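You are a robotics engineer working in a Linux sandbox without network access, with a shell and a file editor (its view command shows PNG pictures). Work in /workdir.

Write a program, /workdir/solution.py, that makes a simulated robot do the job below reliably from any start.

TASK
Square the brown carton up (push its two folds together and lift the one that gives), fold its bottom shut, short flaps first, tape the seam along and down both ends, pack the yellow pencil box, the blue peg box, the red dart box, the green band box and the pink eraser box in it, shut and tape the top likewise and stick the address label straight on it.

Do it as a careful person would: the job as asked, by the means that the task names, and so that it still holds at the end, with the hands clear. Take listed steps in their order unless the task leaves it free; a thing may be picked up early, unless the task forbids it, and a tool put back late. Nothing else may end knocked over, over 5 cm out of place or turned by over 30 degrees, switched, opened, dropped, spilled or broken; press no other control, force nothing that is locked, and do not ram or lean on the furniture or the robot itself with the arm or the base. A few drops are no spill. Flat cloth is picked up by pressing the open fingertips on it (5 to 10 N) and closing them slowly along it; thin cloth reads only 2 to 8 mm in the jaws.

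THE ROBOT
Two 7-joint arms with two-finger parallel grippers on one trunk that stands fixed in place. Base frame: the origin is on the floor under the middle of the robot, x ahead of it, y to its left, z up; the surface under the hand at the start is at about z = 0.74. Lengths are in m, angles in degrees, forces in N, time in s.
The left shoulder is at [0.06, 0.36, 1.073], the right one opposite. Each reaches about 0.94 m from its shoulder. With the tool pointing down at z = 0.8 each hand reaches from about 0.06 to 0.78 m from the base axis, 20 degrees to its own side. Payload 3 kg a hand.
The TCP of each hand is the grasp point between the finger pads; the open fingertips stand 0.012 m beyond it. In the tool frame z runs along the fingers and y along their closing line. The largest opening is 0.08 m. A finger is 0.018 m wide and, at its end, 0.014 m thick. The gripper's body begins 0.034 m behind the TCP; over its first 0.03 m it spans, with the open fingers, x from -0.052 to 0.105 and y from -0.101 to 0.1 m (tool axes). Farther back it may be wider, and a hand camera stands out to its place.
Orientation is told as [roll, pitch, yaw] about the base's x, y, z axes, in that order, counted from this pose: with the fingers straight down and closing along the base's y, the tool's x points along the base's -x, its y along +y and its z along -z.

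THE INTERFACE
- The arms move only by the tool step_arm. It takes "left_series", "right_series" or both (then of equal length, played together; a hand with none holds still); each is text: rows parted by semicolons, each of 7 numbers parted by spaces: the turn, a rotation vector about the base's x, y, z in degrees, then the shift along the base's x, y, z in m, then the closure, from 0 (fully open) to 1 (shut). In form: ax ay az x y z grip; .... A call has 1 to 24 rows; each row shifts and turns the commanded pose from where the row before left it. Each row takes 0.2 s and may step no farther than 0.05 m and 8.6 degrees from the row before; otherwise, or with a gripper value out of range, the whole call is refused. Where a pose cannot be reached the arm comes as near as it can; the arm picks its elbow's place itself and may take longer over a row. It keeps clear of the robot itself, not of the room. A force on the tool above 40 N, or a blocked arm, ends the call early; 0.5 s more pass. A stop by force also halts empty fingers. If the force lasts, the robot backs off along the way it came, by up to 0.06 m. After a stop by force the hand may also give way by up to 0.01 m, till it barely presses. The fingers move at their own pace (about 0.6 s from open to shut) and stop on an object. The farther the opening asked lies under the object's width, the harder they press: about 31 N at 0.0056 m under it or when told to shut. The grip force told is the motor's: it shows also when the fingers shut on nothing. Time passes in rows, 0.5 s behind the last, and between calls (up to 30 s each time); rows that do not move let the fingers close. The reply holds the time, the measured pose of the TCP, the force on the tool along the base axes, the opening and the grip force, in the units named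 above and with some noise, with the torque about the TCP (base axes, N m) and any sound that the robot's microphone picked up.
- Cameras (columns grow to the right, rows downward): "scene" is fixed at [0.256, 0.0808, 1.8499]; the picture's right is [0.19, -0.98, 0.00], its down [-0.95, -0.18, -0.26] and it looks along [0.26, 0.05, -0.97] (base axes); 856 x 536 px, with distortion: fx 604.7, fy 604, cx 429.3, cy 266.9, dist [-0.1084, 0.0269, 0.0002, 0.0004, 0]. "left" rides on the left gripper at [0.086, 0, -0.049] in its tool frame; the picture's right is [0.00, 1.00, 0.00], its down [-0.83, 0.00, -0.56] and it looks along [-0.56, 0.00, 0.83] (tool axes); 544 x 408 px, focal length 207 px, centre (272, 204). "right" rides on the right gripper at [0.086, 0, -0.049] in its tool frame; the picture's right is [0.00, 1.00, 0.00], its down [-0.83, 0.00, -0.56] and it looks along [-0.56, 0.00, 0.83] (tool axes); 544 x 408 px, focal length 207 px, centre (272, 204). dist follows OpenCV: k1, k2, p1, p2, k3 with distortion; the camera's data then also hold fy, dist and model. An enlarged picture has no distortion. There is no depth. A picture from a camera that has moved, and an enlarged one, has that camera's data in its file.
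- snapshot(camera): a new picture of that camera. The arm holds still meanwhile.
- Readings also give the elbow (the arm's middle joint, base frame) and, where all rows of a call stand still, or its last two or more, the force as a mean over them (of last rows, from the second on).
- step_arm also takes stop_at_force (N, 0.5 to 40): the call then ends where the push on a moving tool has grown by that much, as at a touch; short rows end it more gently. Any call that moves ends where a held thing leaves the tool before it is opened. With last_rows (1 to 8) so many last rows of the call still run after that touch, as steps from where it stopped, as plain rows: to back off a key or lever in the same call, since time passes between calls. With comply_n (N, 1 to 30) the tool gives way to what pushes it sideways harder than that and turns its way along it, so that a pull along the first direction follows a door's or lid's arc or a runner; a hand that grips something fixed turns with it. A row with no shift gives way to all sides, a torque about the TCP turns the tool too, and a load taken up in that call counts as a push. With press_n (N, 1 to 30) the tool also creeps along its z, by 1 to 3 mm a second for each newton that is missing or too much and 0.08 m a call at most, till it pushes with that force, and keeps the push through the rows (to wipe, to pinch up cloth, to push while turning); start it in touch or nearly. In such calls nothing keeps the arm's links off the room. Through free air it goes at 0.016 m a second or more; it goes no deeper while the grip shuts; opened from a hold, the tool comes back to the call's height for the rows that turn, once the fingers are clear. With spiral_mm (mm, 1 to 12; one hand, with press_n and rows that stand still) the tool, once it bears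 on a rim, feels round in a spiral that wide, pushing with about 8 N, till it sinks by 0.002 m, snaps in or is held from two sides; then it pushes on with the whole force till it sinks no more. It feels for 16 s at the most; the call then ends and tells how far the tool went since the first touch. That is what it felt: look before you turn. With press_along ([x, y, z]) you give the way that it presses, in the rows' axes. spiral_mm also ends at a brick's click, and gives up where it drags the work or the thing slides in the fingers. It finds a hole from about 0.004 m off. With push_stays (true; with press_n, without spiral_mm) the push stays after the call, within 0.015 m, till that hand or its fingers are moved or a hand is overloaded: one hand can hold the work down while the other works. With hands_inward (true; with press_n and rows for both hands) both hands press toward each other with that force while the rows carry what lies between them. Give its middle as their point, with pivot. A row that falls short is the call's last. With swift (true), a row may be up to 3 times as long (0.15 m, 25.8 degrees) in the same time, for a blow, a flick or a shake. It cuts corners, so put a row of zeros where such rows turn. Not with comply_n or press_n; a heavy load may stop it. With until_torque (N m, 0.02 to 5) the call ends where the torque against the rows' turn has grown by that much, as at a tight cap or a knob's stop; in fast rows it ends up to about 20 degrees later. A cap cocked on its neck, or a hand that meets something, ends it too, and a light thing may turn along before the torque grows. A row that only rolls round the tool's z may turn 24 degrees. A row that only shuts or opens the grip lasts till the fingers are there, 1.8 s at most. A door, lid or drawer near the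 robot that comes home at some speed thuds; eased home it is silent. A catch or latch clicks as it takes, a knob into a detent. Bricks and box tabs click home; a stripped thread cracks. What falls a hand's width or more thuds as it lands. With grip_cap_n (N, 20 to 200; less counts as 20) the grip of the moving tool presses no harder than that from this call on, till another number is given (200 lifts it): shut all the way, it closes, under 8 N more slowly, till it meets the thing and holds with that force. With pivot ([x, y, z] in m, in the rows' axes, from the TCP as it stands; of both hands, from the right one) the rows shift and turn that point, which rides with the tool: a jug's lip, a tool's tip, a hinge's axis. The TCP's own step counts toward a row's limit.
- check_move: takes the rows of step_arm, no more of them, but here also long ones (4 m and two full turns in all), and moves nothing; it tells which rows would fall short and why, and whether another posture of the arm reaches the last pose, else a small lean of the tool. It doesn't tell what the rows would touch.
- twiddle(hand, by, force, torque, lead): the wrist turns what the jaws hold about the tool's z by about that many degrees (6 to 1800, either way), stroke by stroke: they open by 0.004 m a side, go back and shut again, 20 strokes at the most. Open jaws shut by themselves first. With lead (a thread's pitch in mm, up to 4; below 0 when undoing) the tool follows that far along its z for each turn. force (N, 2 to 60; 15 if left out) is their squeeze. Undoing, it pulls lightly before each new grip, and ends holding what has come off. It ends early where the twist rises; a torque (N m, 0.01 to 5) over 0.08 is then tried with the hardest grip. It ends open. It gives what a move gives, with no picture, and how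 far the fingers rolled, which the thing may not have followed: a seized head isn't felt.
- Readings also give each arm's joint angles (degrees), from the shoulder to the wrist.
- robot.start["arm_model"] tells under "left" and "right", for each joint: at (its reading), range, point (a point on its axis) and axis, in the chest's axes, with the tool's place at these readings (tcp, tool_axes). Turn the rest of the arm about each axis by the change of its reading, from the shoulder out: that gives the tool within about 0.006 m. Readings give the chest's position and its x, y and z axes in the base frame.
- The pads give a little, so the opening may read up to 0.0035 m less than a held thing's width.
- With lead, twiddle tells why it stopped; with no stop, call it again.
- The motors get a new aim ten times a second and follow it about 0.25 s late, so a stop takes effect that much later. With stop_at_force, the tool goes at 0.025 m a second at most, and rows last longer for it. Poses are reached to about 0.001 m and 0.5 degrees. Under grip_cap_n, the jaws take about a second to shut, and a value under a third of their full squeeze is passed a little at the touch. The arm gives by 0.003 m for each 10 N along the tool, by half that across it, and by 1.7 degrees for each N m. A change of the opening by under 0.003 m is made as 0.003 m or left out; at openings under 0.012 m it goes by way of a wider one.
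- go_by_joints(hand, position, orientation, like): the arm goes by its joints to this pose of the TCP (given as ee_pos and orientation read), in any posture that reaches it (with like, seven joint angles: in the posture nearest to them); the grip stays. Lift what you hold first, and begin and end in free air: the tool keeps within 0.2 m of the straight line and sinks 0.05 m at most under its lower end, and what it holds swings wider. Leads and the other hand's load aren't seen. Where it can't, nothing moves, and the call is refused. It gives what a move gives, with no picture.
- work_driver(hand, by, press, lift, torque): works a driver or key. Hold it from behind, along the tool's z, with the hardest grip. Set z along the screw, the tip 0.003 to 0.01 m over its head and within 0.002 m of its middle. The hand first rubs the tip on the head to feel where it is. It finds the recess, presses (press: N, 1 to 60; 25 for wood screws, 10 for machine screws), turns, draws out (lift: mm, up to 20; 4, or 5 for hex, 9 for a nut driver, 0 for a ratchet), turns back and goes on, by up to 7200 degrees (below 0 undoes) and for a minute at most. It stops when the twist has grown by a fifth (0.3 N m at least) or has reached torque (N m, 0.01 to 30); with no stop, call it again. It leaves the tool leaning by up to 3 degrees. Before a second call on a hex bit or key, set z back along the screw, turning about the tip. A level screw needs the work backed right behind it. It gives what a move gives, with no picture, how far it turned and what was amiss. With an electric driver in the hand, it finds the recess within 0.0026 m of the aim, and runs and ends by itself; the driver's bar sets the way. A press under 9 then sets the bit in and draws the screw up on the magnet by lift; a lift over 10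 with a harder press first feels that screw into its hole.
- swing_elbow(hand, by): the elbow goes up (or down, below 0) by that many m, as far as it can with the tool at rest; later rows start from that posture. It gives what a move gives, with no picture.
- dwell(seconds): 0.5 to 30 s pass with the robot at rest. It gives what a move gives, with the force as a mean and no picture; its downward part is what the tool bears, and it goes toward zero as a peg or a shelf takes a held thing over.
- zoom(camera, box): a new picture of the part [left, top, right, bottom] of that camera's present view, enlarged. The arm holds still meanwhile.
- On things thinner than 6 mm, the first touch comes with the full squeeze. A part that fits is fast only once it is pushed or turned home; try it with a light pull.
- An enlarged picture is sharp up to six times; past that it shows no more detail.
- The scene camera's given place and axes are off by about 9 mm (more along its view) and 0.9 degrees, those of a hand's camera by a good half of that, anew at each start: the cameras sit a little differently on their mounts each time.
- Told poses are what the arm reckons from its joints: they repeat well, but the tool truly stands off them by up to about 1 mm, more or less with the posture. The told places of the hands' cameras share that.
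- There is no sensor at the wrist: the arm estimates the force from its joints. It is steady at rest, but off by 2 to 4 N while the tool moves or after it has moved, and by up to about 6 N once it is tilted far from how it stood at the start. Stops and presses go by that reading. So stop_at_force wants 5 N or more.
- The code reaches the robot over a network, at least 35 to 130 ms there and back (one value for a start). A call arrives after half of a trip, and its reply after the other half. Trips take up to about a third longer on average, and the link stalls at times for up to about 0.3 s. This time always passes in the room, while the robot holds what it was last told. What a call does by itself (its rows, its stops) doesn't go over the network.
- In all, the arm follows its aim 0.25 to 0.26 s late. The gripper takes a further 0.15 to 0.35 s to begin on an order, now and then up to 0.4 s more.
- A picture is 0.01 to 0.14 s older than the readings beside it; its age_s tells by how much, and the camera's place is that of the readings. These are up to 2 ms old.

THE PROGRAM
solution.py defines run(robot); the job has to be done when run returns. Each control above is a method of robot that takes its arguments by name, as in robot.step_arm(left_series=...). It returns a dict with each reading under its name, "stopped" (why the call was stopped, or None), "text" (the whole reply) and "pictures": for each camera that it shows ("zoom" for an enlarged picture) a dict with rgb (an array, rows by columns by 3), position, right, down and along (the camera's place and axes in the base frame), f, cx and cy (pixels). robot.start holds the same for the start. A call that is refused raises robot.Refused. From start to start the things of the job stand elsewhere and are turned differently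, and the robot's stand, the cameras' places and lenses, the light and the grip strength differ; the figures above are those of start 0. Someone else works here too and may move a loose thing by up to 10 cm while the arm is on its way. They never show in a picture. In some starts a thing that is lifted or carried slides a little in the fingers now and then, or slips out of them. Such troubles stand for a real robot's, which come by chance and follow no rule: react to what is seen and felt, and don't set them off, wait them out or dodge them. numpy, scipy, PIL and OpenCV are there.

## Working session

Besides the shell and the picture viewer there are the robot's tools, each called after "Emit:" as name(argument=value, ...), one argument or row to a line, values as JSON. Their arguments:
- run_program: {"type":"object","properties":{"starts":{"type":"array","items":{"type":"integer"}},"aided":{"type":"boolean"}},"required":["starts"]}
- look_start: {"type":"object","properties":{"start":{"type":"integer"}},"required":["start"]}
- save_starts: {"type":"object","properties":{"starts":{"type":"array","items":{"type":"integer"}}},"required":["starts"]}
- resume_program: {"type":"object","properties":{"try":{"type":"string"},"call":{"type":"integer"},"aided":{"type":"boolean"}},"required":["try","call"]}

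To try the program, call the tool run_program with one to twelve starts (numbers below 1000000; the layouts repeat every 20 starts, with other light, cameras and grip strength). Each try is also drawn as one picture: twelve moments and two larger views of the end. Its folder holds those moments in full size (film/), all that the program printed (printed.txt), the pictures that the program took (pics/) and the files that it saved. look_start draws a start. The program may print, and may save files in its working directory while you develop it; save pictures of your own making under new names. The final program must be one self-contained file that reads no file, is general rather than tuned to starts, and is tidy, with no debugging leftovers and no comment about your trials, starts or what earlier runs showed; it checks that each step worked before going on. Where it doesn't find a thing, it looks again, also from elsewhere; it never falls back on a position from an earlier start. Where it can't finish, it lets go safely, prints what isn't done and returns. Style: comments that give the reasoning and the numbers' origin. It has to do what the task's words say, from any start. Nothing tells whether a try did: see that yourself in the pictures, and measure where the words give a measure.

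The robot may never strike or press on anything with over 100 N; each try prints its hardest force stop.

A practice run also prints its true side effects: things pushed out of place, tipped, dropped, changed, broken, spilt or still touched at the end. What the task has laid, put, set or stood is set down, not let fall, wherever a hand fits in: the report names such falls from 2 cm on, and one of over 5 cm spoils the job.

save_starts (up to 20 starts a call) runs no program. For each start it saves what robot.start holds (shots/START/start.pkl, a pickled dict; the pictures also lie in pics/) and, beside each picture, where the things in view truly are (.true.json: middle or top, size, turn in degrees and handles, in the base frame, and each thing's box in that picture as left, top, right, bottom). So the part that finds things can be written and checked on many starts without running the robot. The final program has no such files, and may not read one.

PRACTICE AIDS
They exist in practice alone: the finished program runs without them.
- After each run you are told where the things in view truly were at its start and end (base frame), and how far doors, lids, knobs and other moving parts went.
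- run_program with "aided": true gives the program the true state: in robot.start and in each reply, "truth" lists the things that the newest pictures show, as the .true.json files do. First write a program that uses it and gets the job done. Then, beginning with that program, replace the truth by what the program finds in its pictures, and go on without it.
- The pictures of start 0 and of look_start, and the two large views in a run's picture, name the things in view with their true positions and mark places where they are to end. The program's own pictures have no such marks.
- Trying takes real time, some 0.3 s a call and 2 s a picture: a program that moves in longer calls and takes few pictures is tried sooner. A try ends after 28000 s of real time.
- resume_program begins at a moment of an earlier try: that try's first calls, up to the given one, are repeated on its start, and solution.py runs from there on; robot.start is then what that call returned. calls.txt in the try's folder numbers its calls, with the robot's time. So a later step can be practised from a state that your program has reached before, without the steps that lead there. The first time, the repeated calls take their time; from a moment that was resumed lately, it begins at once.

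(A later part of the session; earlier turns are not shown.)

```bash
cd /workdir/dev; cat things.py; cat vision.py
```

```text
# ---------------------------------------------------------------- the things of the job
# Sizes are those of this carton, these boxes, this gun and this label, in m.

LONG, SHORT, CARD, FLAP = 0.2, 0.14, 0.0035, 0.07  # walls from crease to crease, thickness, flaps
SHORT_CREASE, LONG_CREASE = 0.042, 0.0455  # the flaps' creases, from the middle of the walls
SLIT = 0.003  # the flaps end so far short of their walls' folds
RIM = LONG_CREASE + FLAP  # from there to the edge of an unfolded flap
LID = LONG_CREASE + CARD  # and to the face of a shut end
# Length, width, height; the hue and least depth of its colour; its place in the carton, along the seam toward the robot.
BOXES = {
    "yellow pencil box": ((0.094, 0.046, 0.020), (84, 0.6), -0.045),
    "blue peg box": ((0.080, 0.044, 0.032), (-132, 0.4), 0.003),
    "red dart box": ((0.090, 0.034, 0.022), (5, 0.4), 0.048),
    "green band box": ((0.054, 0.046, 0.034), (150, 0.3), -0.043),
    "pink eraser box": ((0.050, 0.040, 0.026), (-28, 0.2), 0.045),
}
TRAY_RIM = TABLE + 0.012
LABEL_LENGTH, LABEL_WIDTH = 0.114, 0.076
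FEEDER_WIDTH, FEEDER_TOP, FEEDER_SETBACK = 0.12, TABLE + 0.075, 0.026  # its middle lies behind the label's
# The gun is told from its roller: along the handle toward the head, across it toward the roll.
GUN_GRIP = (-0.174, 0.034)  # as near to its middle of mass as the handle goes
GUN_HANDLE = 0.022  # its thickness between the jaws
GUN_MIDDLE = TABLE + 0.028  # height of the handle's middle where it lies on its side
GUN_BALLS = [(0, 0, 0.03), (-0.04, 0.02, 0.03), (-0.104, 0.059, 0.058), (-0.23, 0.034, 0.02), (-0.275, 0.034, 0.02)]
# Its red parts as it lies, from the table under the grip: the handle's upper half and the face of the hub.
GUN_RED = [grid((-0.116, 0.016), (-0.01, 0.01), (TABLE + 0.028, TABLE + 0.039)),
           np.array([vec(0.0724, 0.027, TABLE + 0.054) + 0.036 * heading(a) for a in range(0, 360, 15)])]
# The wrist leans toward the head by 8 degrees, which keeps its joints off their ends while taping.
GUN_IN_HAND = (rot(Y, -8) @ vec(GUN_GRIP[0], -GUN_GRIP[1], 0), rot(Y, -8))  # roller and axes, in tool axes
FLAT, LYING, STANDING = "flat", "lying", "standing"


class Carton:
    """The carton: flat or lying on a short wall, with the end in work toward the robot, or standing with it up.

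    u points to that end, s along the long walls (when it stands, toward the robot), n across them (then
    to the right), and m along the short walls, skew degrees off n. flaps[end, side] holds the folds:
    end 0 is the one in work, and the sides are those toward s, -s, n and -n.
    """

    def __init__(self, x, y, yaw, skew, stance, flaps=np.zeros((2, 4))):
        self.x, self.y, self.yaw, self.skew, self.stance = x, y, yaw, skew, stance
        self.flaps = np.array(flaps, float)
        self.depth = LID - CARD / 2 if self.flaps[1].min() > 80 else RIM  # to the other end
        front = -heading(yaw)
        right = vec(-front[1], front[0], 0)
        if stance == STANDING:
            self.u, self.s, self.n, height = Z, front, right, self.depth
        elif stance == LYING:
            self.u, self.s, self.n = front, right * sin(skew) - Z * cos(skew), right * cos(skew) + Z * sin(skew)
            height = CARD + LONG / 2 * cos(skew)
        else:
            self.u, self.s, self.n, height = front, right, Z, CARD + SHORT / 2 * cos(skew)
        self.m = self.n * cos(skew) + self.s * sin(skew)
        self.centre = vec(x, y, TABLE + height)
        self.axes = np.c_[self.s, self.n, self.u]
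        self.top = self.centre + self.u * LID

    def but(self, **changes):
        return Carton(**{**{k: getattr(self, k) for k in ("x", "y", "yaw", "skew", "stance", "flaps")}, **changes})

    def folded(self, sides, degrees):
        flaps = self.flaps.copy()
        flaps[0, sides] = degrees
        return self.but(flaps=flaps)

    def wall(self, side):
        """Middle of a wall's inner face, the way along it, its inward normal, its length and its flaps' crease."""
        k = 1 - 2 * (side % 2)
        if side < 2:
            outward = self.s * cos(self.skew) - self.n * sin(self.skew)
            return self.centre + k * self.s * LONG / 2, self.m, -k * outward, SHORT, SHORT_CREASE
        return self.centre + k * self.m * SHORT / 2, self.s, -k * self.n, LONG, LONG_CREASE

    def corners(self):
        reach = LID if self.flaps[0].min() > 80 else RIM
        box = grid((-LONG / 2 - CARD, LONG / 2 + CARD), (-SHORT / 2 - CARD, SHORT / 2 + CARD), (-self.depth, reach))
        return self.centre + box @ np.array([self.s, self.m, self.u])

    def slabs(self):
        """Walls and flaps, each as a corner and the three edges from there."""
        slabs = []
        for side in range(4):
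            middle, way, inward, length, crease = self.wall(side)
            slabs.append((middle - way * length / 2 - self.u * crease, way * length, self.u * 2 * crease, -inward * CARD))
            length -= 2 * SLIT
            for end, a in zip((self.u, -self.u), self.flaps[:, side]):
                slabs.append((middle - way * length / 2 + end * crease, way * length,
                              (end * cos(a) + inward * sin(a)) * FLAP, (end * sin(a) - inward * cos(a)) * CARD))
        return np.array(slabs)


# ---------------------------------------------------------------- seeing

CAMERA_PLACE = vec(0.086, 0, -0.049)  # in tool axes, as told
CAMERA_AXES = np.c_[Y, vec(-0.827, 0, -0.562), vec(-0.562, 0, 0.827)]  # right, down, along
PICTURE, FOCAL = vec(544, 408), 207.0
MOUNT_ERROR = (0.005,) * 3 + (0.007,) * 3
WOOD_TINT, TRAY_TINT = 0.08 + 0.24j, -0.13 - 0.06j
CHANCE = 0.35
FAINT = 0.018  # an edge counts from this change of tone a pixel on; wood grain and flutes stay under it


class Camera:
    """What has been learnt of one hand's camera."""

    def __init__(self):
        self.mount = np.zeros(6)  # its true less its told place and turn, in tool axes (m, radians)
        self.wood = np.zeros(2)  # the table's hues as it shows them


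def sample(image, pixels):
    """The image's values at pixels, which count from its corner; zero outside it."""
    at = (pixels.reshape(-1, 2) - 0.5).astype(np.float32)
    at = np.resize(at, (len(at) // 1000 + 1, 1000, 2))  # remap takes no very long rows
    values = cv2.remap(image, at, None, cv2.INTER_LINEAR).reshape(-1, *image.shape[2:])
    return values[:pixels.size // 2].reshape(pixels.shape[:-1] + image.shape[2:])


def heading_2d(degrees):
    return np.c_[cos(degrees), sin(degrees)]


def blurred(image, pixels):
    return cv2.GaussianBlur(image, (0, 0), pixels)


class View:
    """A hand camera's picture, and the geometry that ties it to the room."""

    def __init__(self, arm, picture, camera):
        self.camera, self.tool = camera, arm.measured
        self.rgb = picture["rgb"].astype(np.float32)
        self.f, self.middle = picture["f"], vec(picture["cx"], picture["cy"])
        self.told = (np.array(picture["position"]), np.c_[picture["right"], picture["down"], picture["along"]])
        P, R = self.tool
        self.fingers = np.array([(P + R @ vec(-0.012, k * (arm.width / 2 - 0.001), 0.014), R @ X * 0.024,
                                  R @ Y * k * 0.028, R @ Z * -0.07) for k in (1, -1)])

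    def eye(self, mount=None):
        mount = self.camera.mount if mount is None else mount
        R = self.tool[1]
        return self.told[0] + R @ mount[:3], Rotation.from_rotvec(R @ mount[3:]).as_matrix() @ self.told[1]

    def pixels(self, points, mount=None):
        place, axes = self.eye(mount)
        d = (points - place) @ axes
        return self.middle + self.f * d[..., :2] / np.maximum(d[..., 2:], 1e-3)

    def rays(self, pixels, mount=None):
        d = (pixels - self.middle) / self.f
        return np.concatenate([d, np.ones_like(d[..., :1])], -1) @ self.eye(mount)[1].T

    def on_level(self, pixels, z):
        """Where the rays through pixels meet the height z."""
        place, rays = self.eye()[0], self.rays(pixels)
        return place + rays * ((z - place[2]) / np.minimum(rays[..., 2:], -1e-3))

    def cast(self, points, slabs):
        """How far before each point its ray enters one of the slabs (-1 m if it meets none), and that face's normal."""
        place, inverse = self.eye()[0], np.linalg.inv(slabs[:, 1:])
        start = np.einsum("ki,kij->kj", place - slabs[:, 0], inverse)[:, None]
        way = (points - slabs[:, :1]) @ inverse - start + 1e-12
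        ends = (0.001 - start) / way, (0.999 - start) / way
        entries, leave = np.minimum(*ends), np.maximum(*ends).min(-1)
        enter = entries.max(-1)
        before = np.where(enter < leave, (1 - enter) * np.linalg.norm(points - place, axis=1), -1)
        first = before.argmax(0), np.arange(len(points))
        normals = inverse[first[0], :, entries[first].argmax(1)]
        return before[first], normals / np.linalg.norm(normals, axis=1, keepdims=True)

    def shows(self, points, slabs=np.zeros((0, 4, 3))):
        """Which points lie in the picture, hidden neither by the slabs nor by the fingers."""
        pixels = self.pixels(points)
        return (self.cast(points, np.r_[slabs, self.fingers])[0] < 1e-4) & ((pixels > 4) & (pixels < PICTURE - 4)).all(-1)

    @cached_property
    def features(self):
        grey = cv2.resize(self.rgb.mean(2).astype(np.uint8), None, fx=2, fy=2, interpolation=cv2.INTER_CUBIC)
        spots, traits = cv2.SIFT_create(contrastThreshold=0.015, enable_precise_upscale=True).detectAndCompute(grey, None)
        return (np.array([spot.pt for spot in spots]) + 0.5) / 2, np.sqrt(traits / traits.sum(1, keepdims=True))

    @cached_property
    def raw_hues(self):
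        """Logarithms of red over green and of green over blue, which shade leaves alone."""
        return -np.diff(np.log(blurred(self.rgb, 1.2) + 4), axis=2)

    @property
    def hues(self):
        """The same less the table's, which takes the colour of light and camera out."""
        return np.moveaxis(self.raw_hues - self.camera.wood.astype(np.float32), 2, 0)

    @cached_property
    def tint(self):
        """Each pixel's colour as a complex number: its angle tells the hue, its size how far it is from grey."""
        warm, yellow = self.hues
        return warm + 1j * yellow + WOOD_TINT

    def tinted(self, angle, least, most=9):
        return (np.abs(wrap(np.angle(self.tint, deg=True) - angle)) < 16) & (np.abs(self.tint) > least) & (np.abs(self.tint) < most)

    def patches(self, mask, z, least, most):
        """Hulls (pixels) and middles of the mask's patches that cover least to most m² at the height z, largest first."""
        mask = cv2.morphologyEx(mask.astype(np.uint8), cv2.MORPH_CLOSE, np.ones((3, 3)))
        found = []
        for contour in cv2.findContours(mask, cv2.RETR_EXTERNAL, cv2.CHAIN_APPROX_SIMPLE)[0]:
            hull = cv2.convexHull(contour)[:, 0] + 0.5
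            m = cv2.moments(self.on_level(hull, z)[:, :2].astype(np.float32))
            if least < m["m00"] < most:
                found.append((m["m00"], hull, vec(m["m10"] / m["m00"], m["m01"] / m["m00"], z)))
        return [patch[1:] for patch in sorted(found, key=lambda patch: -patch[0])]

    def fit(self, hulls, shapes, start):
        """Place and turn (x, y, yaw) that bring the outlines of some sets of points onto as many hulls; and the miss in m."""
        ways = heading_2d(np.arange(0, 360, 10))
        tips = [hull[(hull @ ways.T).argmax(0)] for hull in hulls]
        whole = np.concatenate([((tip > 2) & (tip < PICTURE - 2)).all(1) for tip in tips])
        scale = (start * vec(1, 1, 0) + shapes[0].mean(0) - self.eye()[0]) @ self.eye()[1][:, 2] / self.f

        def misses(x):
            drawn = [self.pixels(shape @ rot(Z, x[2]).T + x * vec(1, 1, 0)) for shape in shapes]
            return scale * whole * np.concatenate([(d @ ways.T).max(0) - (tip * ways).sum(1) for d, tip in zip(drawn, tips)])

        fit = least_squares(misses, start, loss="soft_l1", f_scale=0.001, x_scale=vec(0.001, 0.001, 1), max_nfev=30)
        return fit.x, np.abs(fit.fun[whole]).mean() if whole.mean() > 0.8 else np.inf

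    @cached_property
    def tones(self):
        """Brightness, and two differences of colour, which count more: card on wood differs little else."""
        r, g, b = np.moveaxis(blurred(self.rgb, 0.6), 2, 0)
        k = np.exp(self.camera.wood).astype(np.float32)
        return np.dstack([(r + g + b) / 3, 3 * (r - g * k[0]), 1.5 * (g - b * k[1])])

    @cached_property
    def edges(self):
        """How clear (0 to 1) an edge beside brown card is, for each of 12 directions and each pixel.

        Smoothed over 9 pixels along it, the flutes in a cut edge turn into one dark band.
        """
        warm, yellow = self.hues
        # Card is 0.045 warmer than wood.
        brown = cv2.dilate(((warm > 0.012) & (warm < 0.25) & (np.abs(yellow - 0.1) < 0.25)).astype(np.uint8), np.ones((9, 9)))
        light = blurred(self.tones[..., 0], 3) + 20
        y, x = np.mgrid[-10:11, -10:11]
        maps = []
        for a in range(0, 180, 15):
            along, across = x * cos(a) + y * sin(a), y * cos(a) - x * sin(a)
            kernel = across * np.exp(-(along / 6) ** 2 - across ** 2 / 2)
            slope = (cv2.filter2D(self.tones, -1, kernel / (kernel * across).sum()) ** 2).sum(2) / light ** 2
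            maps.append(blurred(brown * slope / (slope + FAINT ** 2), 1.2))
        return np.pad(maps, ((0, 0), (0, 1), (0, 1)))

    @cached_property
    def wide_edges(self):
        """The same, widened for a search in long steps."""
        return np.array([blurred(cv2.dilate(m, np.ones((5, 5))), 2.5) for m in self.edges])


class Pair:
    """Spots that two views both show. The two rays to each must meet, which tells about the mounts."""

    def __init__(self, a, b):
        self.views = (a, b)
        found = [m for m, rival in cv2.BFMatcher().knnMatch(a.features[1], b.features[1], 2) if m.distance < 0.8 * rival.distance]
        self.spots = np.array([a.features[0][[m.queryIdx for m in found]], b.features[0][[m.trainIdx for m in found]]])
        moved = np.linalg.norm(self.spots[0] - self.spots[1], axis=1) > 25  # spots on the fingers stay put
        self.spots = self.spots[:, moved & (np.abs(self.misses({})) < 14)]

    def misses(self, mounts):
        a, b = (view.eye(mounts.get(view.camera))[0] for view in self.views)
        rays = [view.rays(spots, mounts.get(view.camera)) for view, spots in zip(self.views, self.spots)]
        rays /= np.linalg.norm(rays, axis=2, keepdims=True)
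        planes = np.cross(unit(b - a), rays)
        return FOCAL * (planes[0] * rays[1]).sum(1) / np.sqrt((planes ** 2).sum((0, 2)))


class Outline:
    """Points along those edges of some slabs that a view shows."""

    def __init__(self, view, slabs, spacing=0.008):
        self.view = view
        spots = []
        for k, sizes in enumerate(np.linalg.norm(slabs[:, 1:], axis=2)):
            for axis in np.flatnonzero(sizes > 0.02):
                n = round(sizes[axis] / spacing)
< truncated lines 288-289 >
...p.tile((k, axis), (4 * n, 1)), local])
        spots = np.concatenate(spots)
        self.slab, axis, self.local = spots[:, 0].astype(int), spots[:, 1].astype(int), spots[:, 2:]
        points = self.points(slabs)
        keep = np.flatnonzero(view.shows(points, slabs))
        # Only a step in depth or a sharp bend makes an edge; an unbent crease is just a soft line.
        aside = np.cross(points - view.eye()[0], slabs[self.slab, 1 + axis])[keep]
        aside *= 0.0003 / np.linalg.norm(aside, axis=1, keepdims=True)
        (a, m), (b, n) = (view.cast(points[keep] + k * aside, slabs) for k in (1, -1))
        keep = keep[(np.abs(a - b) > 0.003) | (np.abs((m * n).sum(1)) < 0.8)]
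        self.slab, self.local, self.start = self.slab[keep], self.local[keep], points[keep]
        self.pixels = view.pixels(self.start)
        way = view.pixels(self.start + slabs[self.slab, 1 + axis[keep]] * 0.01) - self.pixels
        self.way = way / np.linalg.norm(way, axis=1, keepdims=True)
        self.normal = self.way[:, ::-1] * (1, -1)

    def points(self, slabs):
        return slabs[self.slab, 0] + np.einsum("ni,nij->nj", self.local, slabs[self.slab, 1:])

    def support(self, shifts=np.zeros((1, 3)), wide=False):
        """For each shift of the slabs, how well each point lies on an edge of its own direction."""
        direction = np.round(np.degrees(np.arctan2(*self.way.T[::-1])) / 15).astype(int) % 12
        x, y = np.moveaxis(np.clip(self.view.pixels(self.start + shifts[:, None]), -1, PICTURE).astype(int), -1, 0)
        return (self.view.wide_edges if wide else self.view.edges)[direction, y, x]

    def snap(self, reach):
        """Find the picture's edge beside each point, up to reach pixels off, and how far it is to be trusted."""
        steps = np.arange(-reach - 1, reach + 1.1, 0.5)
        across = self.pixels[:, None] + self.normal[:, None] * steps[:, None]
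        profile = np.mean([sample(self.view.tones, across + self.way[:, None] * d) for d in range(-4, 5)], 0)
        slope = np.linalg.norm(profile[:, 2:] - profile[:, :-2], axis=2) / (profile[..., :1].mean(1) + 20)
        before, here, after = slope[:, :-2], slope[:, 1:-1], slope[:, 2:]
        clear = np.where((here >= before) & (here > after), here ** 2 / (here ** 2 + FAINT ** 2), 0)
        rows = np.arange(len(clear)), (clear * np.exp(-(steps[2:-2] / reach) ** 2)).argmax(1)
        rest = (after - before)[rows] / np.maximum(4 * (2 * here - before - after)[rows], 1e-9)
        self.found = self.pixels + self.normal * (steps[2:-2][rows[1]] + np.clip(rest, -0.25, 0.25))[:, None]
        self.trust = clear[rows]
        return self

    def misses(self, slabs, mount=None):
        return self.trust * ((self.view.pixels(self.points(slabs), mount) - self.found) * self.normal).sum(1)


def robust_line(x, y, tolerance):
    """Slope and offset of the line that most points lie on, and their share."""
    i, j = np.random.default_rng(0).integers(len(x), size=(2, 200))
    slopes = (y[i] - y[j]) / (x[i] - x[j] + 1e-9)
    near = np.abs(y - y[i, None] - slopes[:, None] * (x - x[i, None])) < tolerance
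    best = near[near.sum(1).argmax()]
    return np.polyfit(x[best], y[best], 1), best.mean()


class Eyes:
    """Finds things in the hand cameras' pictures. Each finder gives None where it is not sure."""

    def __init__(self, robot):
        self.robot = robot
        self.cameras = {"left": Camera(), "right": Camera()}

    def look(self, arm, point=None, size=None):
        """The whole picture, or an enlarged part that is size wide at point."""
        if point is None:
            picture = self.robot.snapshot(camera=arm.name)["pictures"][arm.name]
        else:
            d = ((point - arm.measured[0]) @ arm.measured[1] - CAMERA_PLACE) @ CAMERA_AXES
            half = PICTURE / 2 * min(1, FOCAL * size / d[2] / PICTURE[0])
            middle = np.clip(PICTURE / 2 + FOCAL * d[:2] / d[2], half, PICTURE - half)
            box = np.r_[middle - half, middle + half].round().astype(int).tolist()
            picture = self.robot.zoom(camera=arm.name, box=box)["pictures"]["zoom"]
        return View(arm, picture, self.cameras[arm.name])

    def calibrate(self, views):
        """Learn each camera's colours from the table, and its mount from matching spots and the flat carton."""
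        for view in views[::len(views) // 2]:
            points = grid(np.arange(0.38, 0.65, 0.005), np.arange(-0.4, 0.5, 0.005), (TABLE,))
            hues = sample(view.raw_hues, view.pixels(points[view.shows(points)]))
            # Wood and card are the yellowest of the large things, and of the two the wood is the cooler.
            view.camera.wood = np.percentile(hues[np.abs(hues[:, 1] - np.percentile(hues[:, 1], 70)) < 0.07], 25, axis=0)
        pairs, flat = [Pair(a, b) for a, b in combinations(views, 2)], Carton(0.48, -0.03, 0, 88, FLAT)
        self.settle([], flat, (12, 4, 1.5), pairs)
        flat = self.place(views[0], flat, 0.15, range(-180, 180, 4))
        flat = self.settle(views[:1], flat, (5, 3))
        return self.settle(views, flat, (4, 3, 2, 2), pairs)

    def place(self, view, guess, far, turns, skews=(0,)):
        """The carton's best fit among the places up to far from the guess, and those turns and skews."""
        step = np.sqrt(far) / 55
        steps = step * np.arange(-round(far / step), round(far / step) + 1)
        shifts, fits = grid(steps, steps, (0,)), []
        for turn, skew, _ in grid(turns, skews, (0,)):
            carton = guess.but(yaw=wrap(guess.yaw + turn), skew=guess.skew + skew)
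            score = (Outline(view, carton.slabs(), 0.012).support(shifts, far > 0.05) - CHANCE).sum(1)
            dx, dy, _ = shifts[score.argmax()]
            fits.append((score.max(), carton.but(x=carton.x + dx, y=carton.y + dy)))
        return max(fits, key=lambda fit: fit[0])[1]

    def settle(self, views, carton, reaches, pairs=()):
        """Bring the carton's edges onto those in the views; given pairs, adjust the cameras' mounts with it."""
        cameras = list(self.cameras.values()) if pairs else []
        x = vec(carton.x, carton.y, carton.yaw, carton.skew, *carton.flaps[0], *np.ravel([c.mount for c in cameras]))
        # How far each number may be off; that counts only where the edges say little.
        bends = np.where(carton.flaps[0] > 80, 0.01, 1) * (carton.stance != FLAT) + 0.001
        loose = vec(0.01, 0.01, 5, 5 * bends.min(), *bends, *MOUNT_ERROR * len(cameras))
        usual = x * (np.arange(len(x)) < 8)

        def model(x):
            return carton.but(x=x[0], y=x[1], yaw=x[2], skew=x[3], flaps=[x[4:8], carton.flaps[1]])

        def misses(x):
            mounts, slabs = dict(zip(cameras, x[8:].reshape(-1, 6))), model(x).slabs()
            return np.concatenate([outline.misses(slabs, mounts.get(outline.view.camera)) for outline in outlines]
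                                  + [pair.misses(mounts) for pair in pairs] + [0.3 * (x - usual) / loose])

        for reach in reaches:
            outlines = [Outline(view, model(x).slabs(), 0.005).snap(reach) for view in views]
            x = least_squares(misses, x, loss="cauchy", f_scale=reach / 4, x_scale=loose, max_nfev=15).x
            for camera, mount in zip(cameras, x[8:].reshape(-1, 6)):
                camera.mount = mount
        return model(x)

    def carton(self, view, guess):
        """The carton near the guess, or else wherever it has been pushed to."""
        def score(carton):
            return (Outline(view, carton.slabs()).support() - CHANCE).sum()

        square = guess.stance == FLAT or guess.flaps.max() > 80
        for wide in (False, True):
            carton = self.place(view, guess, 0.13, range(-60, 61, 4), (0,) if square else (-8, 0, 8)) if wide else guess
            carton = self.place(view, carton, 0.02, range(-8, 9, 2), (0,) if square else range(-15, 16, 3))
            for side in np.flatnonzero((guess.flaps[0] > 20) & (guess.flaps[0] < 80)):
                carton = max((carton.folded(side, a) for a in np.arange(-4, 80, 2)), key=score)
            carton = self.place(view, carton, 0.004, np.arange(-1.5, 2, 0.5), (0,) if square else np.arange(-2, 3))
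            carton = self.settle([view], carton, (2.5, 2))
            carton.quality = Outline(view, carton.slabs()).support().mean()
            if carton.quality > 0.45:
                return carton

    def bounds(self, views):
        """From a chart of the table: y of the wall, x of the leaflet's foot, and the spots that the tray covers."""
        xs, ys = np.arange(0.3, 0.95, 0.005), np.arange(-0.12, 0.8, 0.005)
        spots = grid(xs, ys, (TABLE,))
        seen = np.ma.masked_all((len(views), len(spots), 2))
        for k, view in enumerate(views):
            shown = view.shows(spots)
            seen[k, shown] = sample(np.dstack([view.tint.real, view.tint.imag]), view.pixels(spots[shown]))
        # The median leaves out what stands over the table, as that covers other spots in each view.
        tint = (np.ma.median(seen, 0).filled(9) @ (1, 1j)).reshape(len(xs), len(ys))

        def solid(mask):
            return cv2.morphologyEx(mask.astype(np.uint8), cv2.MORPH_OPEN, np.ones((3, 3))) > 0

        x, y, _ = spots.T.reshape(3, *tint.shape)
        wood = solid(np.abs(tint - WOOD_TINT) < 0.09) & (x > 0.42)
        wall = ys[wood.sum(0) > 8].max(initial=0.51)  # it rises from the table's left edge
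        white = solid(np.abs(tint) < 0.08) & (x > 0.58) & (y < 0.12)
        tray = solid(np.abs(tint - TRAY_TINT) < 0.07) & (y > 0.1) & (y < wall - 0.01) & (x > 0.34)
        return wall, x[white].min() - 0.005 if white.any() else 0.62, spots[tray.ravel()]

    def gun(self, view):
        """The spot to grip the lying gun by, and the way toward its head."""
        patches = view.patches(view.tinted(4, 0.4), TABLE + 0.04, 0.0015, 0.008)
        for handle, hub in permutations(patches, 2):
            ahead, usual = hub[1] - handle[1], GUN_RED[1].mean(0) - GUN_RED[0].mean(0)
            if abs(np.linalg.norm(ahead) - np.linalg.norm(usual)) < 0.025:
                yaw = bearing(ahead) - bearing(usual)
                x, miss = view.fit([handle[0], hub[0]], GUN_RED, vec(*(handle[1] + heading(yaw) * 0.05)[:2], yaw))
                if miss < 0.003:
                    return vec(x[0], x[1], GUN_MIDDLE), heading(x[2])

    def box(self, view, name):
        """A box's middle, the way of its length and its size as it lies, on any of its faces."""
        (a, b, c), colour, _ = BOXES[name]
        fits = [(0.003, None)]
        for hull, middle in view.patches(view.tinted(*colour), TABLE + 0.02, 0.6 * b * c, 2.5 * a * b)[:3]:
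            # After a slip it may lie on its side or on another box, but a poor fit is the likelier reason.
            for size, base, doubt in (((a, b, c), 0.004, 0), ((a, c, b), 0.004, 0.0003), ((b, c, a), 0.004, 0.0003),
                                      ((a, b, c), 0.03, 0.0005)):
                z = TABLE + base + size[2] / 2
                corners = grid((-0.5, 0.5), (-0.5, 0.5), (-0.5, 0.5)) * size + Z * z
                for yaw in (0, 60, 120):
                    x, miss = view.fit([hull], [corners], vec(*middle[:2], yaw))
                    fits.append((miss + doubt, (vec(x[0], x[1], z), heading(x[2]), size)))
        self.fits = sorted(f[0] for f in fits)  # DEV
        return min(fits, key=lambda fit: fit[0])[1]

    def inside(self, view, carton, name):
        """Whether a box's colour shows in the carton."""
        spots = carton.centre + grid(np.arange(-0.09, 0.09, 0.002), np.arange(-0.06, 0.06, 0.002), (-0.015,)) @ carton.axes.T
        return sample(view.tinted(*BOXES[name][1]).astype(np.float32), view.pixels(spots)).sum() * 0.002 ** 2 > 1.5e-4

    def label(self, view, z):
        """The middle of the label that lies at the height z, and the way of its length."""
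        light = blurred(view.rgb.mean(2), 0.8)
        fits = [(0.003, None)]
        corners = grid((-LABEL_LENGTH / 2, LABEL_LENGTH / 2), (-LABEL_WIDTH / 2, LABEL_WIDTH / 2), (z,))
        for level in np.percentile(light, 99.5) * vec(0.55, 0.7, 0.85):  # it is the whitest thing, but may lie in shade
            area = LABEL_LENGTH * LABEL_WIDTH
            for hull, middle in view.patches((np.abs(view.tint) < 0.11) & (light > level), z, 0.85 * area, 1.15 * area):
                for yaw in (0, 60, 120):
                    x, miss = view.fit([hull], [corners], vec(*middle[:2], yaw))
                    fits.append((miss, (vec(x[0], x[1], z), heading(wrap(x[2], 180)))))
        self.fits = sorted(f[0] for f in fits)  # DEV
        return min(fits, key=lambda fit: fit[0])[1]

    def taped(self, view, spots, across):
        """Whether each spot differs from the card on both sides of it, as tape does: it is orange, or it glares."""
        tones = np.dstack([view.tint.real, view.tint.imag, 0.4 * np.log(blurred(view.rgb.mean(2), 1.2) + 4)])
        seen = sample(tones, view.pixels(spots + across * vec(-0.01, 0.01, -0.042, 0.042)[:, None, None]))
        return np.linalg.norm(seen[:2] - seen[2:], axis=2).min(0) > 0.1

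    def handle(self, view):
        """The held gun's handle in tool axes: its front end, and axes with x toward its tail.

        It runs up the middle of the picture, and its width in each row tells how near it is.
        """
        warm, yellow = view.hues
        red = cv2.morphologyEx((warm - 0.8 * np.abs(yellow) > 0.12).astype(np.uint8), cv2.MORPH_CLOSE, np.ones((1, 25)))
        rows = np.arange(4, 300, 2)  # farther down it lies in the hand's shade
        if red[rows].any(1).mean() < 0.6:
            return None
        column = int(np.median(np.nonzero(red[200:300, 222:322])[1])) + 222
        edges = []
        for k in (-1, 1):
            line, share = robust_line(rows, column + k * (red[rows, column::k].argmin(1) - 0.5), 1.5)
            if share < 0.5:
                return None
            edges.append(np.c_[np.polyval(line, rows), rows])
        if (edges[1] - edges[0])[:, 0].min() < 40:
            return None
        P, R = view.tool
        place = (view.eye()[0] - P) @ R
        left, right = (view.rays(edge) @ R for edge in edges)
        spine = place + (left + right) / 2 * (GUN_HANDLE / (right - left)[:, 1:2])
        slope, height = np.polyfit(spine[:, 0], spine[:, 2], 1)
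        height -= 0.01  # its rounded back stands so far over its widest part
        # Its end is grey, the roll behind it brown.
        rows = np.arange(320, 392)
        columns = np.polyval(np.polyfit(edges[0][:, 1], (edges[0] + edges[1])[:, 0] / 2, 1), rows).round().astype(int)
        tone = np.mean([yellow[rows, np.clip(columns + d, 0, 543)] for d in range(-12, 13)], 0)
        row = 3 + (tone[6:] - tone[:-6]).argmax()
        ray = view.rays(vec(columns[row], rows[row])) @ R
        end = place + ray * (height + slope * place[0] - place[2]) / (ray[2] - slope * ray[0])
        return end * vec(1, 0, 1), rot(Y, -np.degrees(np.arctan(slope)))
```

```bash
cd /workdir/dev; sed -n 1,330p job.py
```

```text
# ---------------------------------------------------------------- the job

TIP = vec(0, 0, 0.012)  # the fingertips, in tool axes,
TIP_EDGE = vec(0.009, 0, 0.012)  # and their edge on the camera's side
OPEN, SHUT = 0.0, 1.0
WORK_Y = 0.05  # here both arms reach all round the carton, between the tray and the gun


def closure(opening):
    return float(np.clip(1 - opening / 0.08, 0, 1))


def leaning(outward, degrees, camera):
    """Tool axes of a hand that points down, its wrist leaning toward outward."""
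    return tool_axes(-outward * sin(degrees) - Z * cos(degrees), camera)


def lowest_tip(R):
    """From the TCP to the lowest corner of the shut fingertips."""
    corners = grid((-0.009, 0.009), (-0.014, 0.014), (0.012,)) @ R.T
    return corners[corners[:, 2].argmin()]


def raised(pose, by):
    return (pose[0] + by * Z if np.isscalar(by) else pose[0] + by, *pose[1:])


def flap_edge(carton, side, along, degrees, radius=FLAP):
    """Point on the outer face of a flap that is folded in by degrees, radius from its crease.

    At the flap's edge it lies up to 0.002 m deep in the card: a fingertip that presses so on
    the edge leads the flap by friction, and keeps the light carton from sliding away.
    """
    middle, way, inward, _, crease = carton.wall(side)
    if radius == FLAP:
        radius -= min(0.002, 0.0012 * cos(degrees) / max(sin(degrees), 0.01))
    return (middle + way * along + Z * crease + radius * (inward * sin(degrees) + Z * cos(degrees))
            + CARD * (Z * sin(degrees) - inward * cos(degrees)))


def tumble(before, after, clearance, steps):
    """Rigid moves (a function of a pose each) that turn the carton over, just clear of the table."""
    (c0, axes0, corners), (c1, axes1) = before, after
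    moves = []
    for f in np.linspace(0, 1, steps):
        Q = Rotation.from_rotvec(turn_between(axes0, axes1) * f, degrees=True).as_matrix()
        c = c0 + (c1 - c0) * f
        c[2] = TABLE - ((corners - c0) @ Q.T)[:, 2].min() + clearance * min(1, 4 * f, 4 * (1 - f) + 0.1)
        moves.append(lambda pose, c=c, Q=Q: (c + Q @ (pose[0] - c0), Q @ pose[1], *pose[2:]))
    return moves


class Job(Mover):
    """The steps of the job. Each looks where its things are now, acts, and checks the outcome."""

    def __init__(self, robot):
        super().__init__(robot)
        self.eyes = Eyes(robot)
        self.carton = self.work_x = self.feeder = None
        self.gun_home = self.gun_in_hand = self.handle_at_grasp = None
        self.strength = 20.0  # the right hand's squeeze in N: a weak one, till it has been read
        self.seen = {}  # where each thing was last seen

    # -------- looking

    def park(self, arm):
        """Out of the other hand's way, high over its own side of the table."""
        spot = vec(0.45, -0.42 if arm is self.right else 0.32, 1.08)
        if np.linalg.norm(arm.pose[0] - spot) > 0.02:
            self.reach(arm, (spot, tool_axes(-Z, -X + 0.5 * arm.sign * Y)))

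    def view(self, arm, point, side, slant, distance, size):
        """A picture of what lies round point, from that distance, slant degrees off the vertical toward side."""
        # The fingers hide what lies over 55 degrees off the tool's axis; 25 is the middle of the rest.
        R = leaning(side, slant - 25, side)
        self.reach(arm, (point + distance * (side * sin(slant) + Z * cos(slant)) - R @ CAMERA_PLACE, R))
        return self.eyes.look(arm, point, size)

    def search(self, arm, name, find, size, distance, facing=0):
        """Find a thing where it was last seen, else from higher up and from other sides."""
        spot = self.seen[name]
        for more, turn in ((0, 0), (0.1, 0), (0.1, -60 * arm.sign), (0.1, 60 * arm.sign), (0.2, 0)):
            side = -heading(facing + turn)
            try:
                found = find(self.view(arm, spot, side, 20, distance + more, size + 4 * more))
                if found is not None and (more or np.linalg.norm((found[0] - spot)[:2]) > size / 5):
                    found = find(self.view(arm, found[0], side, 20, distance, size))
            except NoWay:
                continue
            if found is not None:
                self.seen[name] = found[0]
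                return found
        raise Failed(f"the {name} is not to be seen")

    def keep(self, carton):
        self.carton = carton
        corners = carton.corners()
        self.blocks["carton"] = (corners.min(0), corners.max(0))
        return carton

    def see_carton(self, arm, side=None, slant=25):
        """Measure the carton, which is expected to be as self.carton says."""
        expected = self.keep(self.carton)
        top = vec(expected.x, expected.y, expected.corners()[:, 2].max() - 0.04)
        if side is None:
            side = arm.sign * expected.n
        for turn, more in ((0, 0), (35 * arm.sign, 0.04), (-35 * arm.sign, 0.08)):
            try:
                found = self.eyes.carton(self.view(arm, top, rot(Z, turn) @ side, slant, 0.25 + more, 0.44 + 2 * more),
                                         expected)
            except NoWay:
                continue
            if found is not None:
                return self.keep(found)
        raise Failed("the carton is not to be seen as it should stand")

    def survey(self):
        """Three pictures with each hand, well turned against each other: they tell how its camera sits."""
        views = []
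        for arm in (self.right, self.left):
            out = -arm.sign * Y
            for spot, lean, by, camera in ((vec(0.40, 0, 1.10) + out * 0.12, X, 12, -X),
                                           (vec(0.50, 0, 1.02) + out * 0.14, out, 12, out - 0.5 * X),
                                           (vec(0.46, 0, 1.04) + out * 0.10, out, 10, -out - 0.5 * X)):
                self.reach(arm, (spot, leaning(lean, by, camera)))
                views.append(self.eyes.look(arm))
            if arm is self.right:
                self.park(arm)
        self.eyes.calibrate(views)
        self.wall, self.leaflet = self.eyes.bounds(views)
        self.seen, self.feeder = self.eyes.first_sight(views)

    # -------- squaring

    def align_flat(self):
        """Slide the flat carton square before the robot, with room for a finger at each fold."""
        arm, goal = self.left, None
        for _ in range(7):
            middle, across = self.search(arm, "carton", self.eyes.flat, 0.55, 0.3)
            if goal is None:
                self.work_x = float(np.clip(middle[0], 0.47, 0.52))
                goal = vec(self.work_x, self.eyes.free_lane(self.seen, middle), middle[2])
            turn = wrap(90 - np.degrees(np.arctan2(across[1], across[0])), 180)
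            if abs(turn) < 4 and np.linalg.norm(goal - middle) < 0.012:
                return middle, rot(Z, -turn) @ Y
            # Two fingertips 0.004 m deep (10 N) hold it better than the table does. They stand in line
            # with the creases, where it is equally thick under both.
            press, R = Z * (TABLE + 0.012 + TIP[2] - 0.004 - middle[2]), tool_axes(-Z, -Y)
            start, end = (middle + press, rot(Z, -turn) @ R, OPEN), (goal + press, R, OPEN)
            self.reach(arm, [raised(start, 0.08), start, end])
            self.line(arm, raised(start, 0.014))
            self.line(arm, start, step=0.006)
            self.show("drag", arm)  # DEV
            self.line(arm, [end, end], step=0.015, turn=5)
            self.show("dragged", arm)  # DEV
            self.shift(arm, Z * 0.08)
            self.seen["carton"] = goal
        raise Failed("the flat carton does not slide into place")

    def square(self):
        """Push the folds together, lift the left one, and press the tube on past square.

        The creases spring back by about 55 degrees, so it is taken to their end, 135 degrees.
        """
        middle, e = self.align_flat()
        joint = vec(*(middle - e * (LONG - SHORT) / 2)[:2], TABLE)  # the crease that stays on the table

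        def folds(opened, rise, push, lift=0.002):
            out = CARD * max(sin(rise), sin(opened - rise)) - push
            # The push opens the tube only if it bears close to the seam between the layers.
            left = joint + e * (LONG * cos(rise) + out) + Z * (LONG * sin(rise) + 0.0041 + lift)
            right = joint - e * (SHORT * cos(opened - rise) + out) + Z * (SHORT * sin(opened - rise) - 0.0028 + lift)
            Rl, Rr = leaning(e, max(10, opened / 2 - 15), -e), leaning(-e, max(0, opened / 2 - 15), e)
            return {self.left: (left - Rl @ TIP_EDGE, Rl, 0.3), self.right: (right - Rr @ TIP_EDGE, Rr, 0.3)}

        def through(*states, step=0.015):
            self.rows({arm: [state[arm] for state in states] for arm in self.arms}, step=step)

        diamond = [folds(a, a / 2, 0) for a in np.linspace(32, 143, 26)[1:]]
        for arm in self.arms:
            self.reach(arm, [state[arm] for state in [folds(2, 0, -0.008, 0.08), folds(2, 0, 0, 0)] + diamond[::6]])
        through(folds(2, 0, -0.008, 0.012), step=0.04)
        through(folds(2, 0, -0.008, 0), step=0.006)
        through(folds(2, 0, 0.01, 0), step=0.006)  # the arms give: about 24 N
        self.show("push")  # DEV
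        through(folds(10, 8, 0.01, 0), step=0.01)
        through(folds(16, 14, 0.002, 0), folds(24, 16, 0.001), folds(32, 18, 0), step=0.01)
        self.show("32")  # DEV
        through(*diamond)
        self.show("143")  # DEV
        # As the right hand gives way the tube opens out and leans over onto its short wall.
        self.shift(self.right, -e * 0.075, step=0.004)
        self.shift(self.left, e * 0.05, step=0.01)
        self.rows({arm: raised(arm.pose, Z * 0.08 - arm.sign * e * 0.07) for arm in self.arms})
        yaw = np.degrees(np.arctan2(-e[0], e[1]))
        self.keep(Carton(*(joint - e * 0.0235)[:2], yaw, 14, True, np.zeros((2, 4))))
        self.park(self.right)
        if abs(self.see_carton(self.left, -X, 50).skew) > 35:
            raise Failed("the carton has sprung back")

    def stand_up(self, x):
        """Pinch the right long flap of the lying carton and stand it up with that end on top."""
        arm, carton = self.left, self.carton
        s, n, u = carton.axes.T
        # The fingers slant down by 35 degrees, so that the wrist can make the whole quarter turn.
        R = tool_axes(s * sin(35) - u * cos(35), -s * cos(35) - u * sin(35))
        pinch = (carton.wall(2)[0] + n * CARD / 2 + u * (RIM - 0.008) - s * 0.045, R)
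        goal = carton.but(x=x, y=WORK_Y, yaw=carton.skew / 2 - 3, lying=False)
        way = [move(pinch) for move in
               tumble((carton.centre, carton.axes, carton.corners()), (goal.centre, goal.axes), 0.008, 16)]
        self.reach(arm, [raised(pinch, u * 0.06 + Z * 0.06), raised(pinch, u * 0.04)] + way[::3])
        self.line(arm, [(*raised(pinch, u * 0.04), closure(0.036)), pinch], step=0.02)
        self.jaws(arm, 0)
        self.show("pinch", arm)  # DEV
        if arm.width < 0.001:
            raise Failed("the fingers missed the flap")
        self.line(arm, way[1:], step=0.03)
        self.show("stood", arm)  # DEV
        self.jaws(arm, 0.03)
        self.shift(arm, Z * 0.06)
        self.keep(goal)
        self.see_carton(arm)

    # -------- folding

    def fold_short_flaps(self):
        """Lead each short flap in by its edge, to 115 degrees: it springs back to about 55."""
        arm = self.left
        for side in (1, 0):
            for _ in range(3):
                carton = self.carton
                start = carton.flaps[0, side]
                if start > 45:
                    break
                inward, R = carton.wall(side)[2], tool_axes(-Z, -carton.n)

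                def at(a):
                    if a <= 90:
                        return flap_edge(carton, side, -0.015, a) - inward * 0.004 - R @ TIP, R, SHUT
                    # Past level the tip's rear edge bears on the flap's face.
                    return flap_edge(carton, side, -0.015, a, FLAP - 0.018) + inward * 0.014 - R @ TIP, R, SHUT

                self.reach(arm, [raised(at(start), 0.04), at(start), at(115)])
                self.line(arm, raised(at(start), 0.012))
                self.line(arm, [at(start)] + [at(a) for a in (8, 16, 28, 40, 52, 65, 78, 90, 100, 108, 115)
                                              if a > start + 4], step=0.012)
                self.show("short", arm)  # DEV
                # Back along the arc: lifted straight, the tip would drag the carton.
                self.line(arm, [at(a) for a in (100, 90, 75, 60, 45)] + [raised(at(45), 0.045)], step=0.02)
                self.keep(carton.folded(side, 55))
                self.see_carton(arm)
            else:
                raise Failed("a short flap does not stay folded")

    def fold_right_flap(self):
        """The long flaps jam on short ones that stand up, so the left hand holds those down meanwhile."""
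        left, right, carton = self.left, self.right, self.carton
        n = carton.n
        hold = (carton.centre - n * 0.033 + Z * (SHORT_CREASE + 0.0135), leaning(-n, 5, -n), closure(0.07))
        R = leaning(n, 38, n)

        def at(a):
            if a <= 90 - 38:
                return flap_edge(carton, 2, -0.07, a) - R @ TIP, R, SHUT
            return flap_edge(carton, 2, -0.07, a, FLAP - 0.009 - 0.0012 * cos(a) / sin(a)) - R @ TIP_EDGE, R, SHUT

        self.reach(left, [raised(hold, 0.08), hold, raised(hold, 0.1), raised(hold, Z * 0.12 - n * 0.08)])
        self.line(left, raised(hold, 0.05))
        self.line(left, hold, step=0.01)
        self.show("held", left)  # DEV
        self.jaws(right, 0)
        self.reach(right, [raised(at(0), Z * 0.04 + n * 0.03), at(0), at(36)])
        self.line(right, raised(at(0), 0.012))
        self.line(right, [at(a) for a in (0, 8, 16, 26, 36)], step=0.01)
        self.show("36")  # DEV
        self.line(left, [raised(hold, 0.1), raised(hold, Z * 0.12 - n * 0.08)])
        self.line(right, [at(a) for a in (48, 60, 75, 90)], step=0.012)
        self.show("90", right)  # DEV
        self.wait(2)  # the crease sets a little while it is held
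        self.line(right, [at(a) for a in (75, 60, 48, 38)] + [raised(at(38), Z * 0.04 + n * 0.02)], step=0.02)
        self.shift(right, n * 0.15 + Z * 0.08)
        self.keep(carton.folded(2, 45).folded([0, 1], 85))

    def fold_left_flap(self):
        arm, carton = self.left, self.carton
        R = leaning(carton.s, 12, carton.s)

        def at(a):
            return flap_edge(carton, 3, 0.08, a) - carton.n * 0.004 - R @ TIP_EDGE, R, SHUT

        self.reach(arm, [raised(at(0), 0.05), at(0), at(90)])
        self.line(arm, raised(at(0), 0.012))
        self.line(arm, [at(a) for a in (0, 8, 16, 28, 40, 52, 65, 78, 90)], step=0.012)
        self.show("90", arm)  # DEV
        self.wait(2)
        self.line(arm, [at(a) for a in (75, 60, 48, 38)] + [raised(at(38), 0.02)], step=0.02)
        self.shift(arm, Z * 0.05)
        self.keep(carton.folded(3, 45))

    def fold_shut(self):
        """Short flaps, long flaps, and the left hand stays on them at the near end."""
        arm = self.left
        self.fold_short_flaps()
        for side, fold in ((2, self.fold_right_flap), (3, self.fold_left_flap)):
            fold()
            if self.see_carton(arm).flaps[0, side] < 30:
                raise Failed("a long flap does not stay folded")
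        carton = self.carton
        R = leaning(carton.s, 12, carton.s)
        hold = carton.top + carton.s * 0.08 - R @ TIP_EDGE
        # A fingertip on each flap's edge; the jaws shut as the edges come together.
        self.reach(arm, [(hold + Z * 0.1, R), (hold, R), (hold + Z * 0.06 - carton.n * 0.08, R)])
        self.line(arm, [(hold + Z * 0.1, R, 0.58), (hold + Z * 0.06, R)])
        self.line(arm, (hold + Z * 0.045, R), step=0.008)
        self.line(arm, [(hold + Z * z, R, grip) for z, grip in
                        ((0.04, 0.7), (0.035, 0.8), (0.028, 0.9), (0.02, SHUT), (-0.005, SHUT))], step=0.004)
        self.show("shut", arm)  # DEV
        self.keep(carton.folded([0, 1, 2, 3], 90))

    # -------- taping

    def off_feeder(self, pose):
        """How far the hand's body keeps from the label feeder, seen from above."""
        middle, ahead = self.feeder
        body = pose[0] + grid((-0.022, 0.022), np.linspace(-0.102, 0.102, 21), (-0.034,)) @ pose[1].T - middle
        outside = np.abs(body @ np.c_[ahead, np.cross(Z, ahead)]) - FEEDER_WIDTH / 2
        return outside.max(1).min()
```

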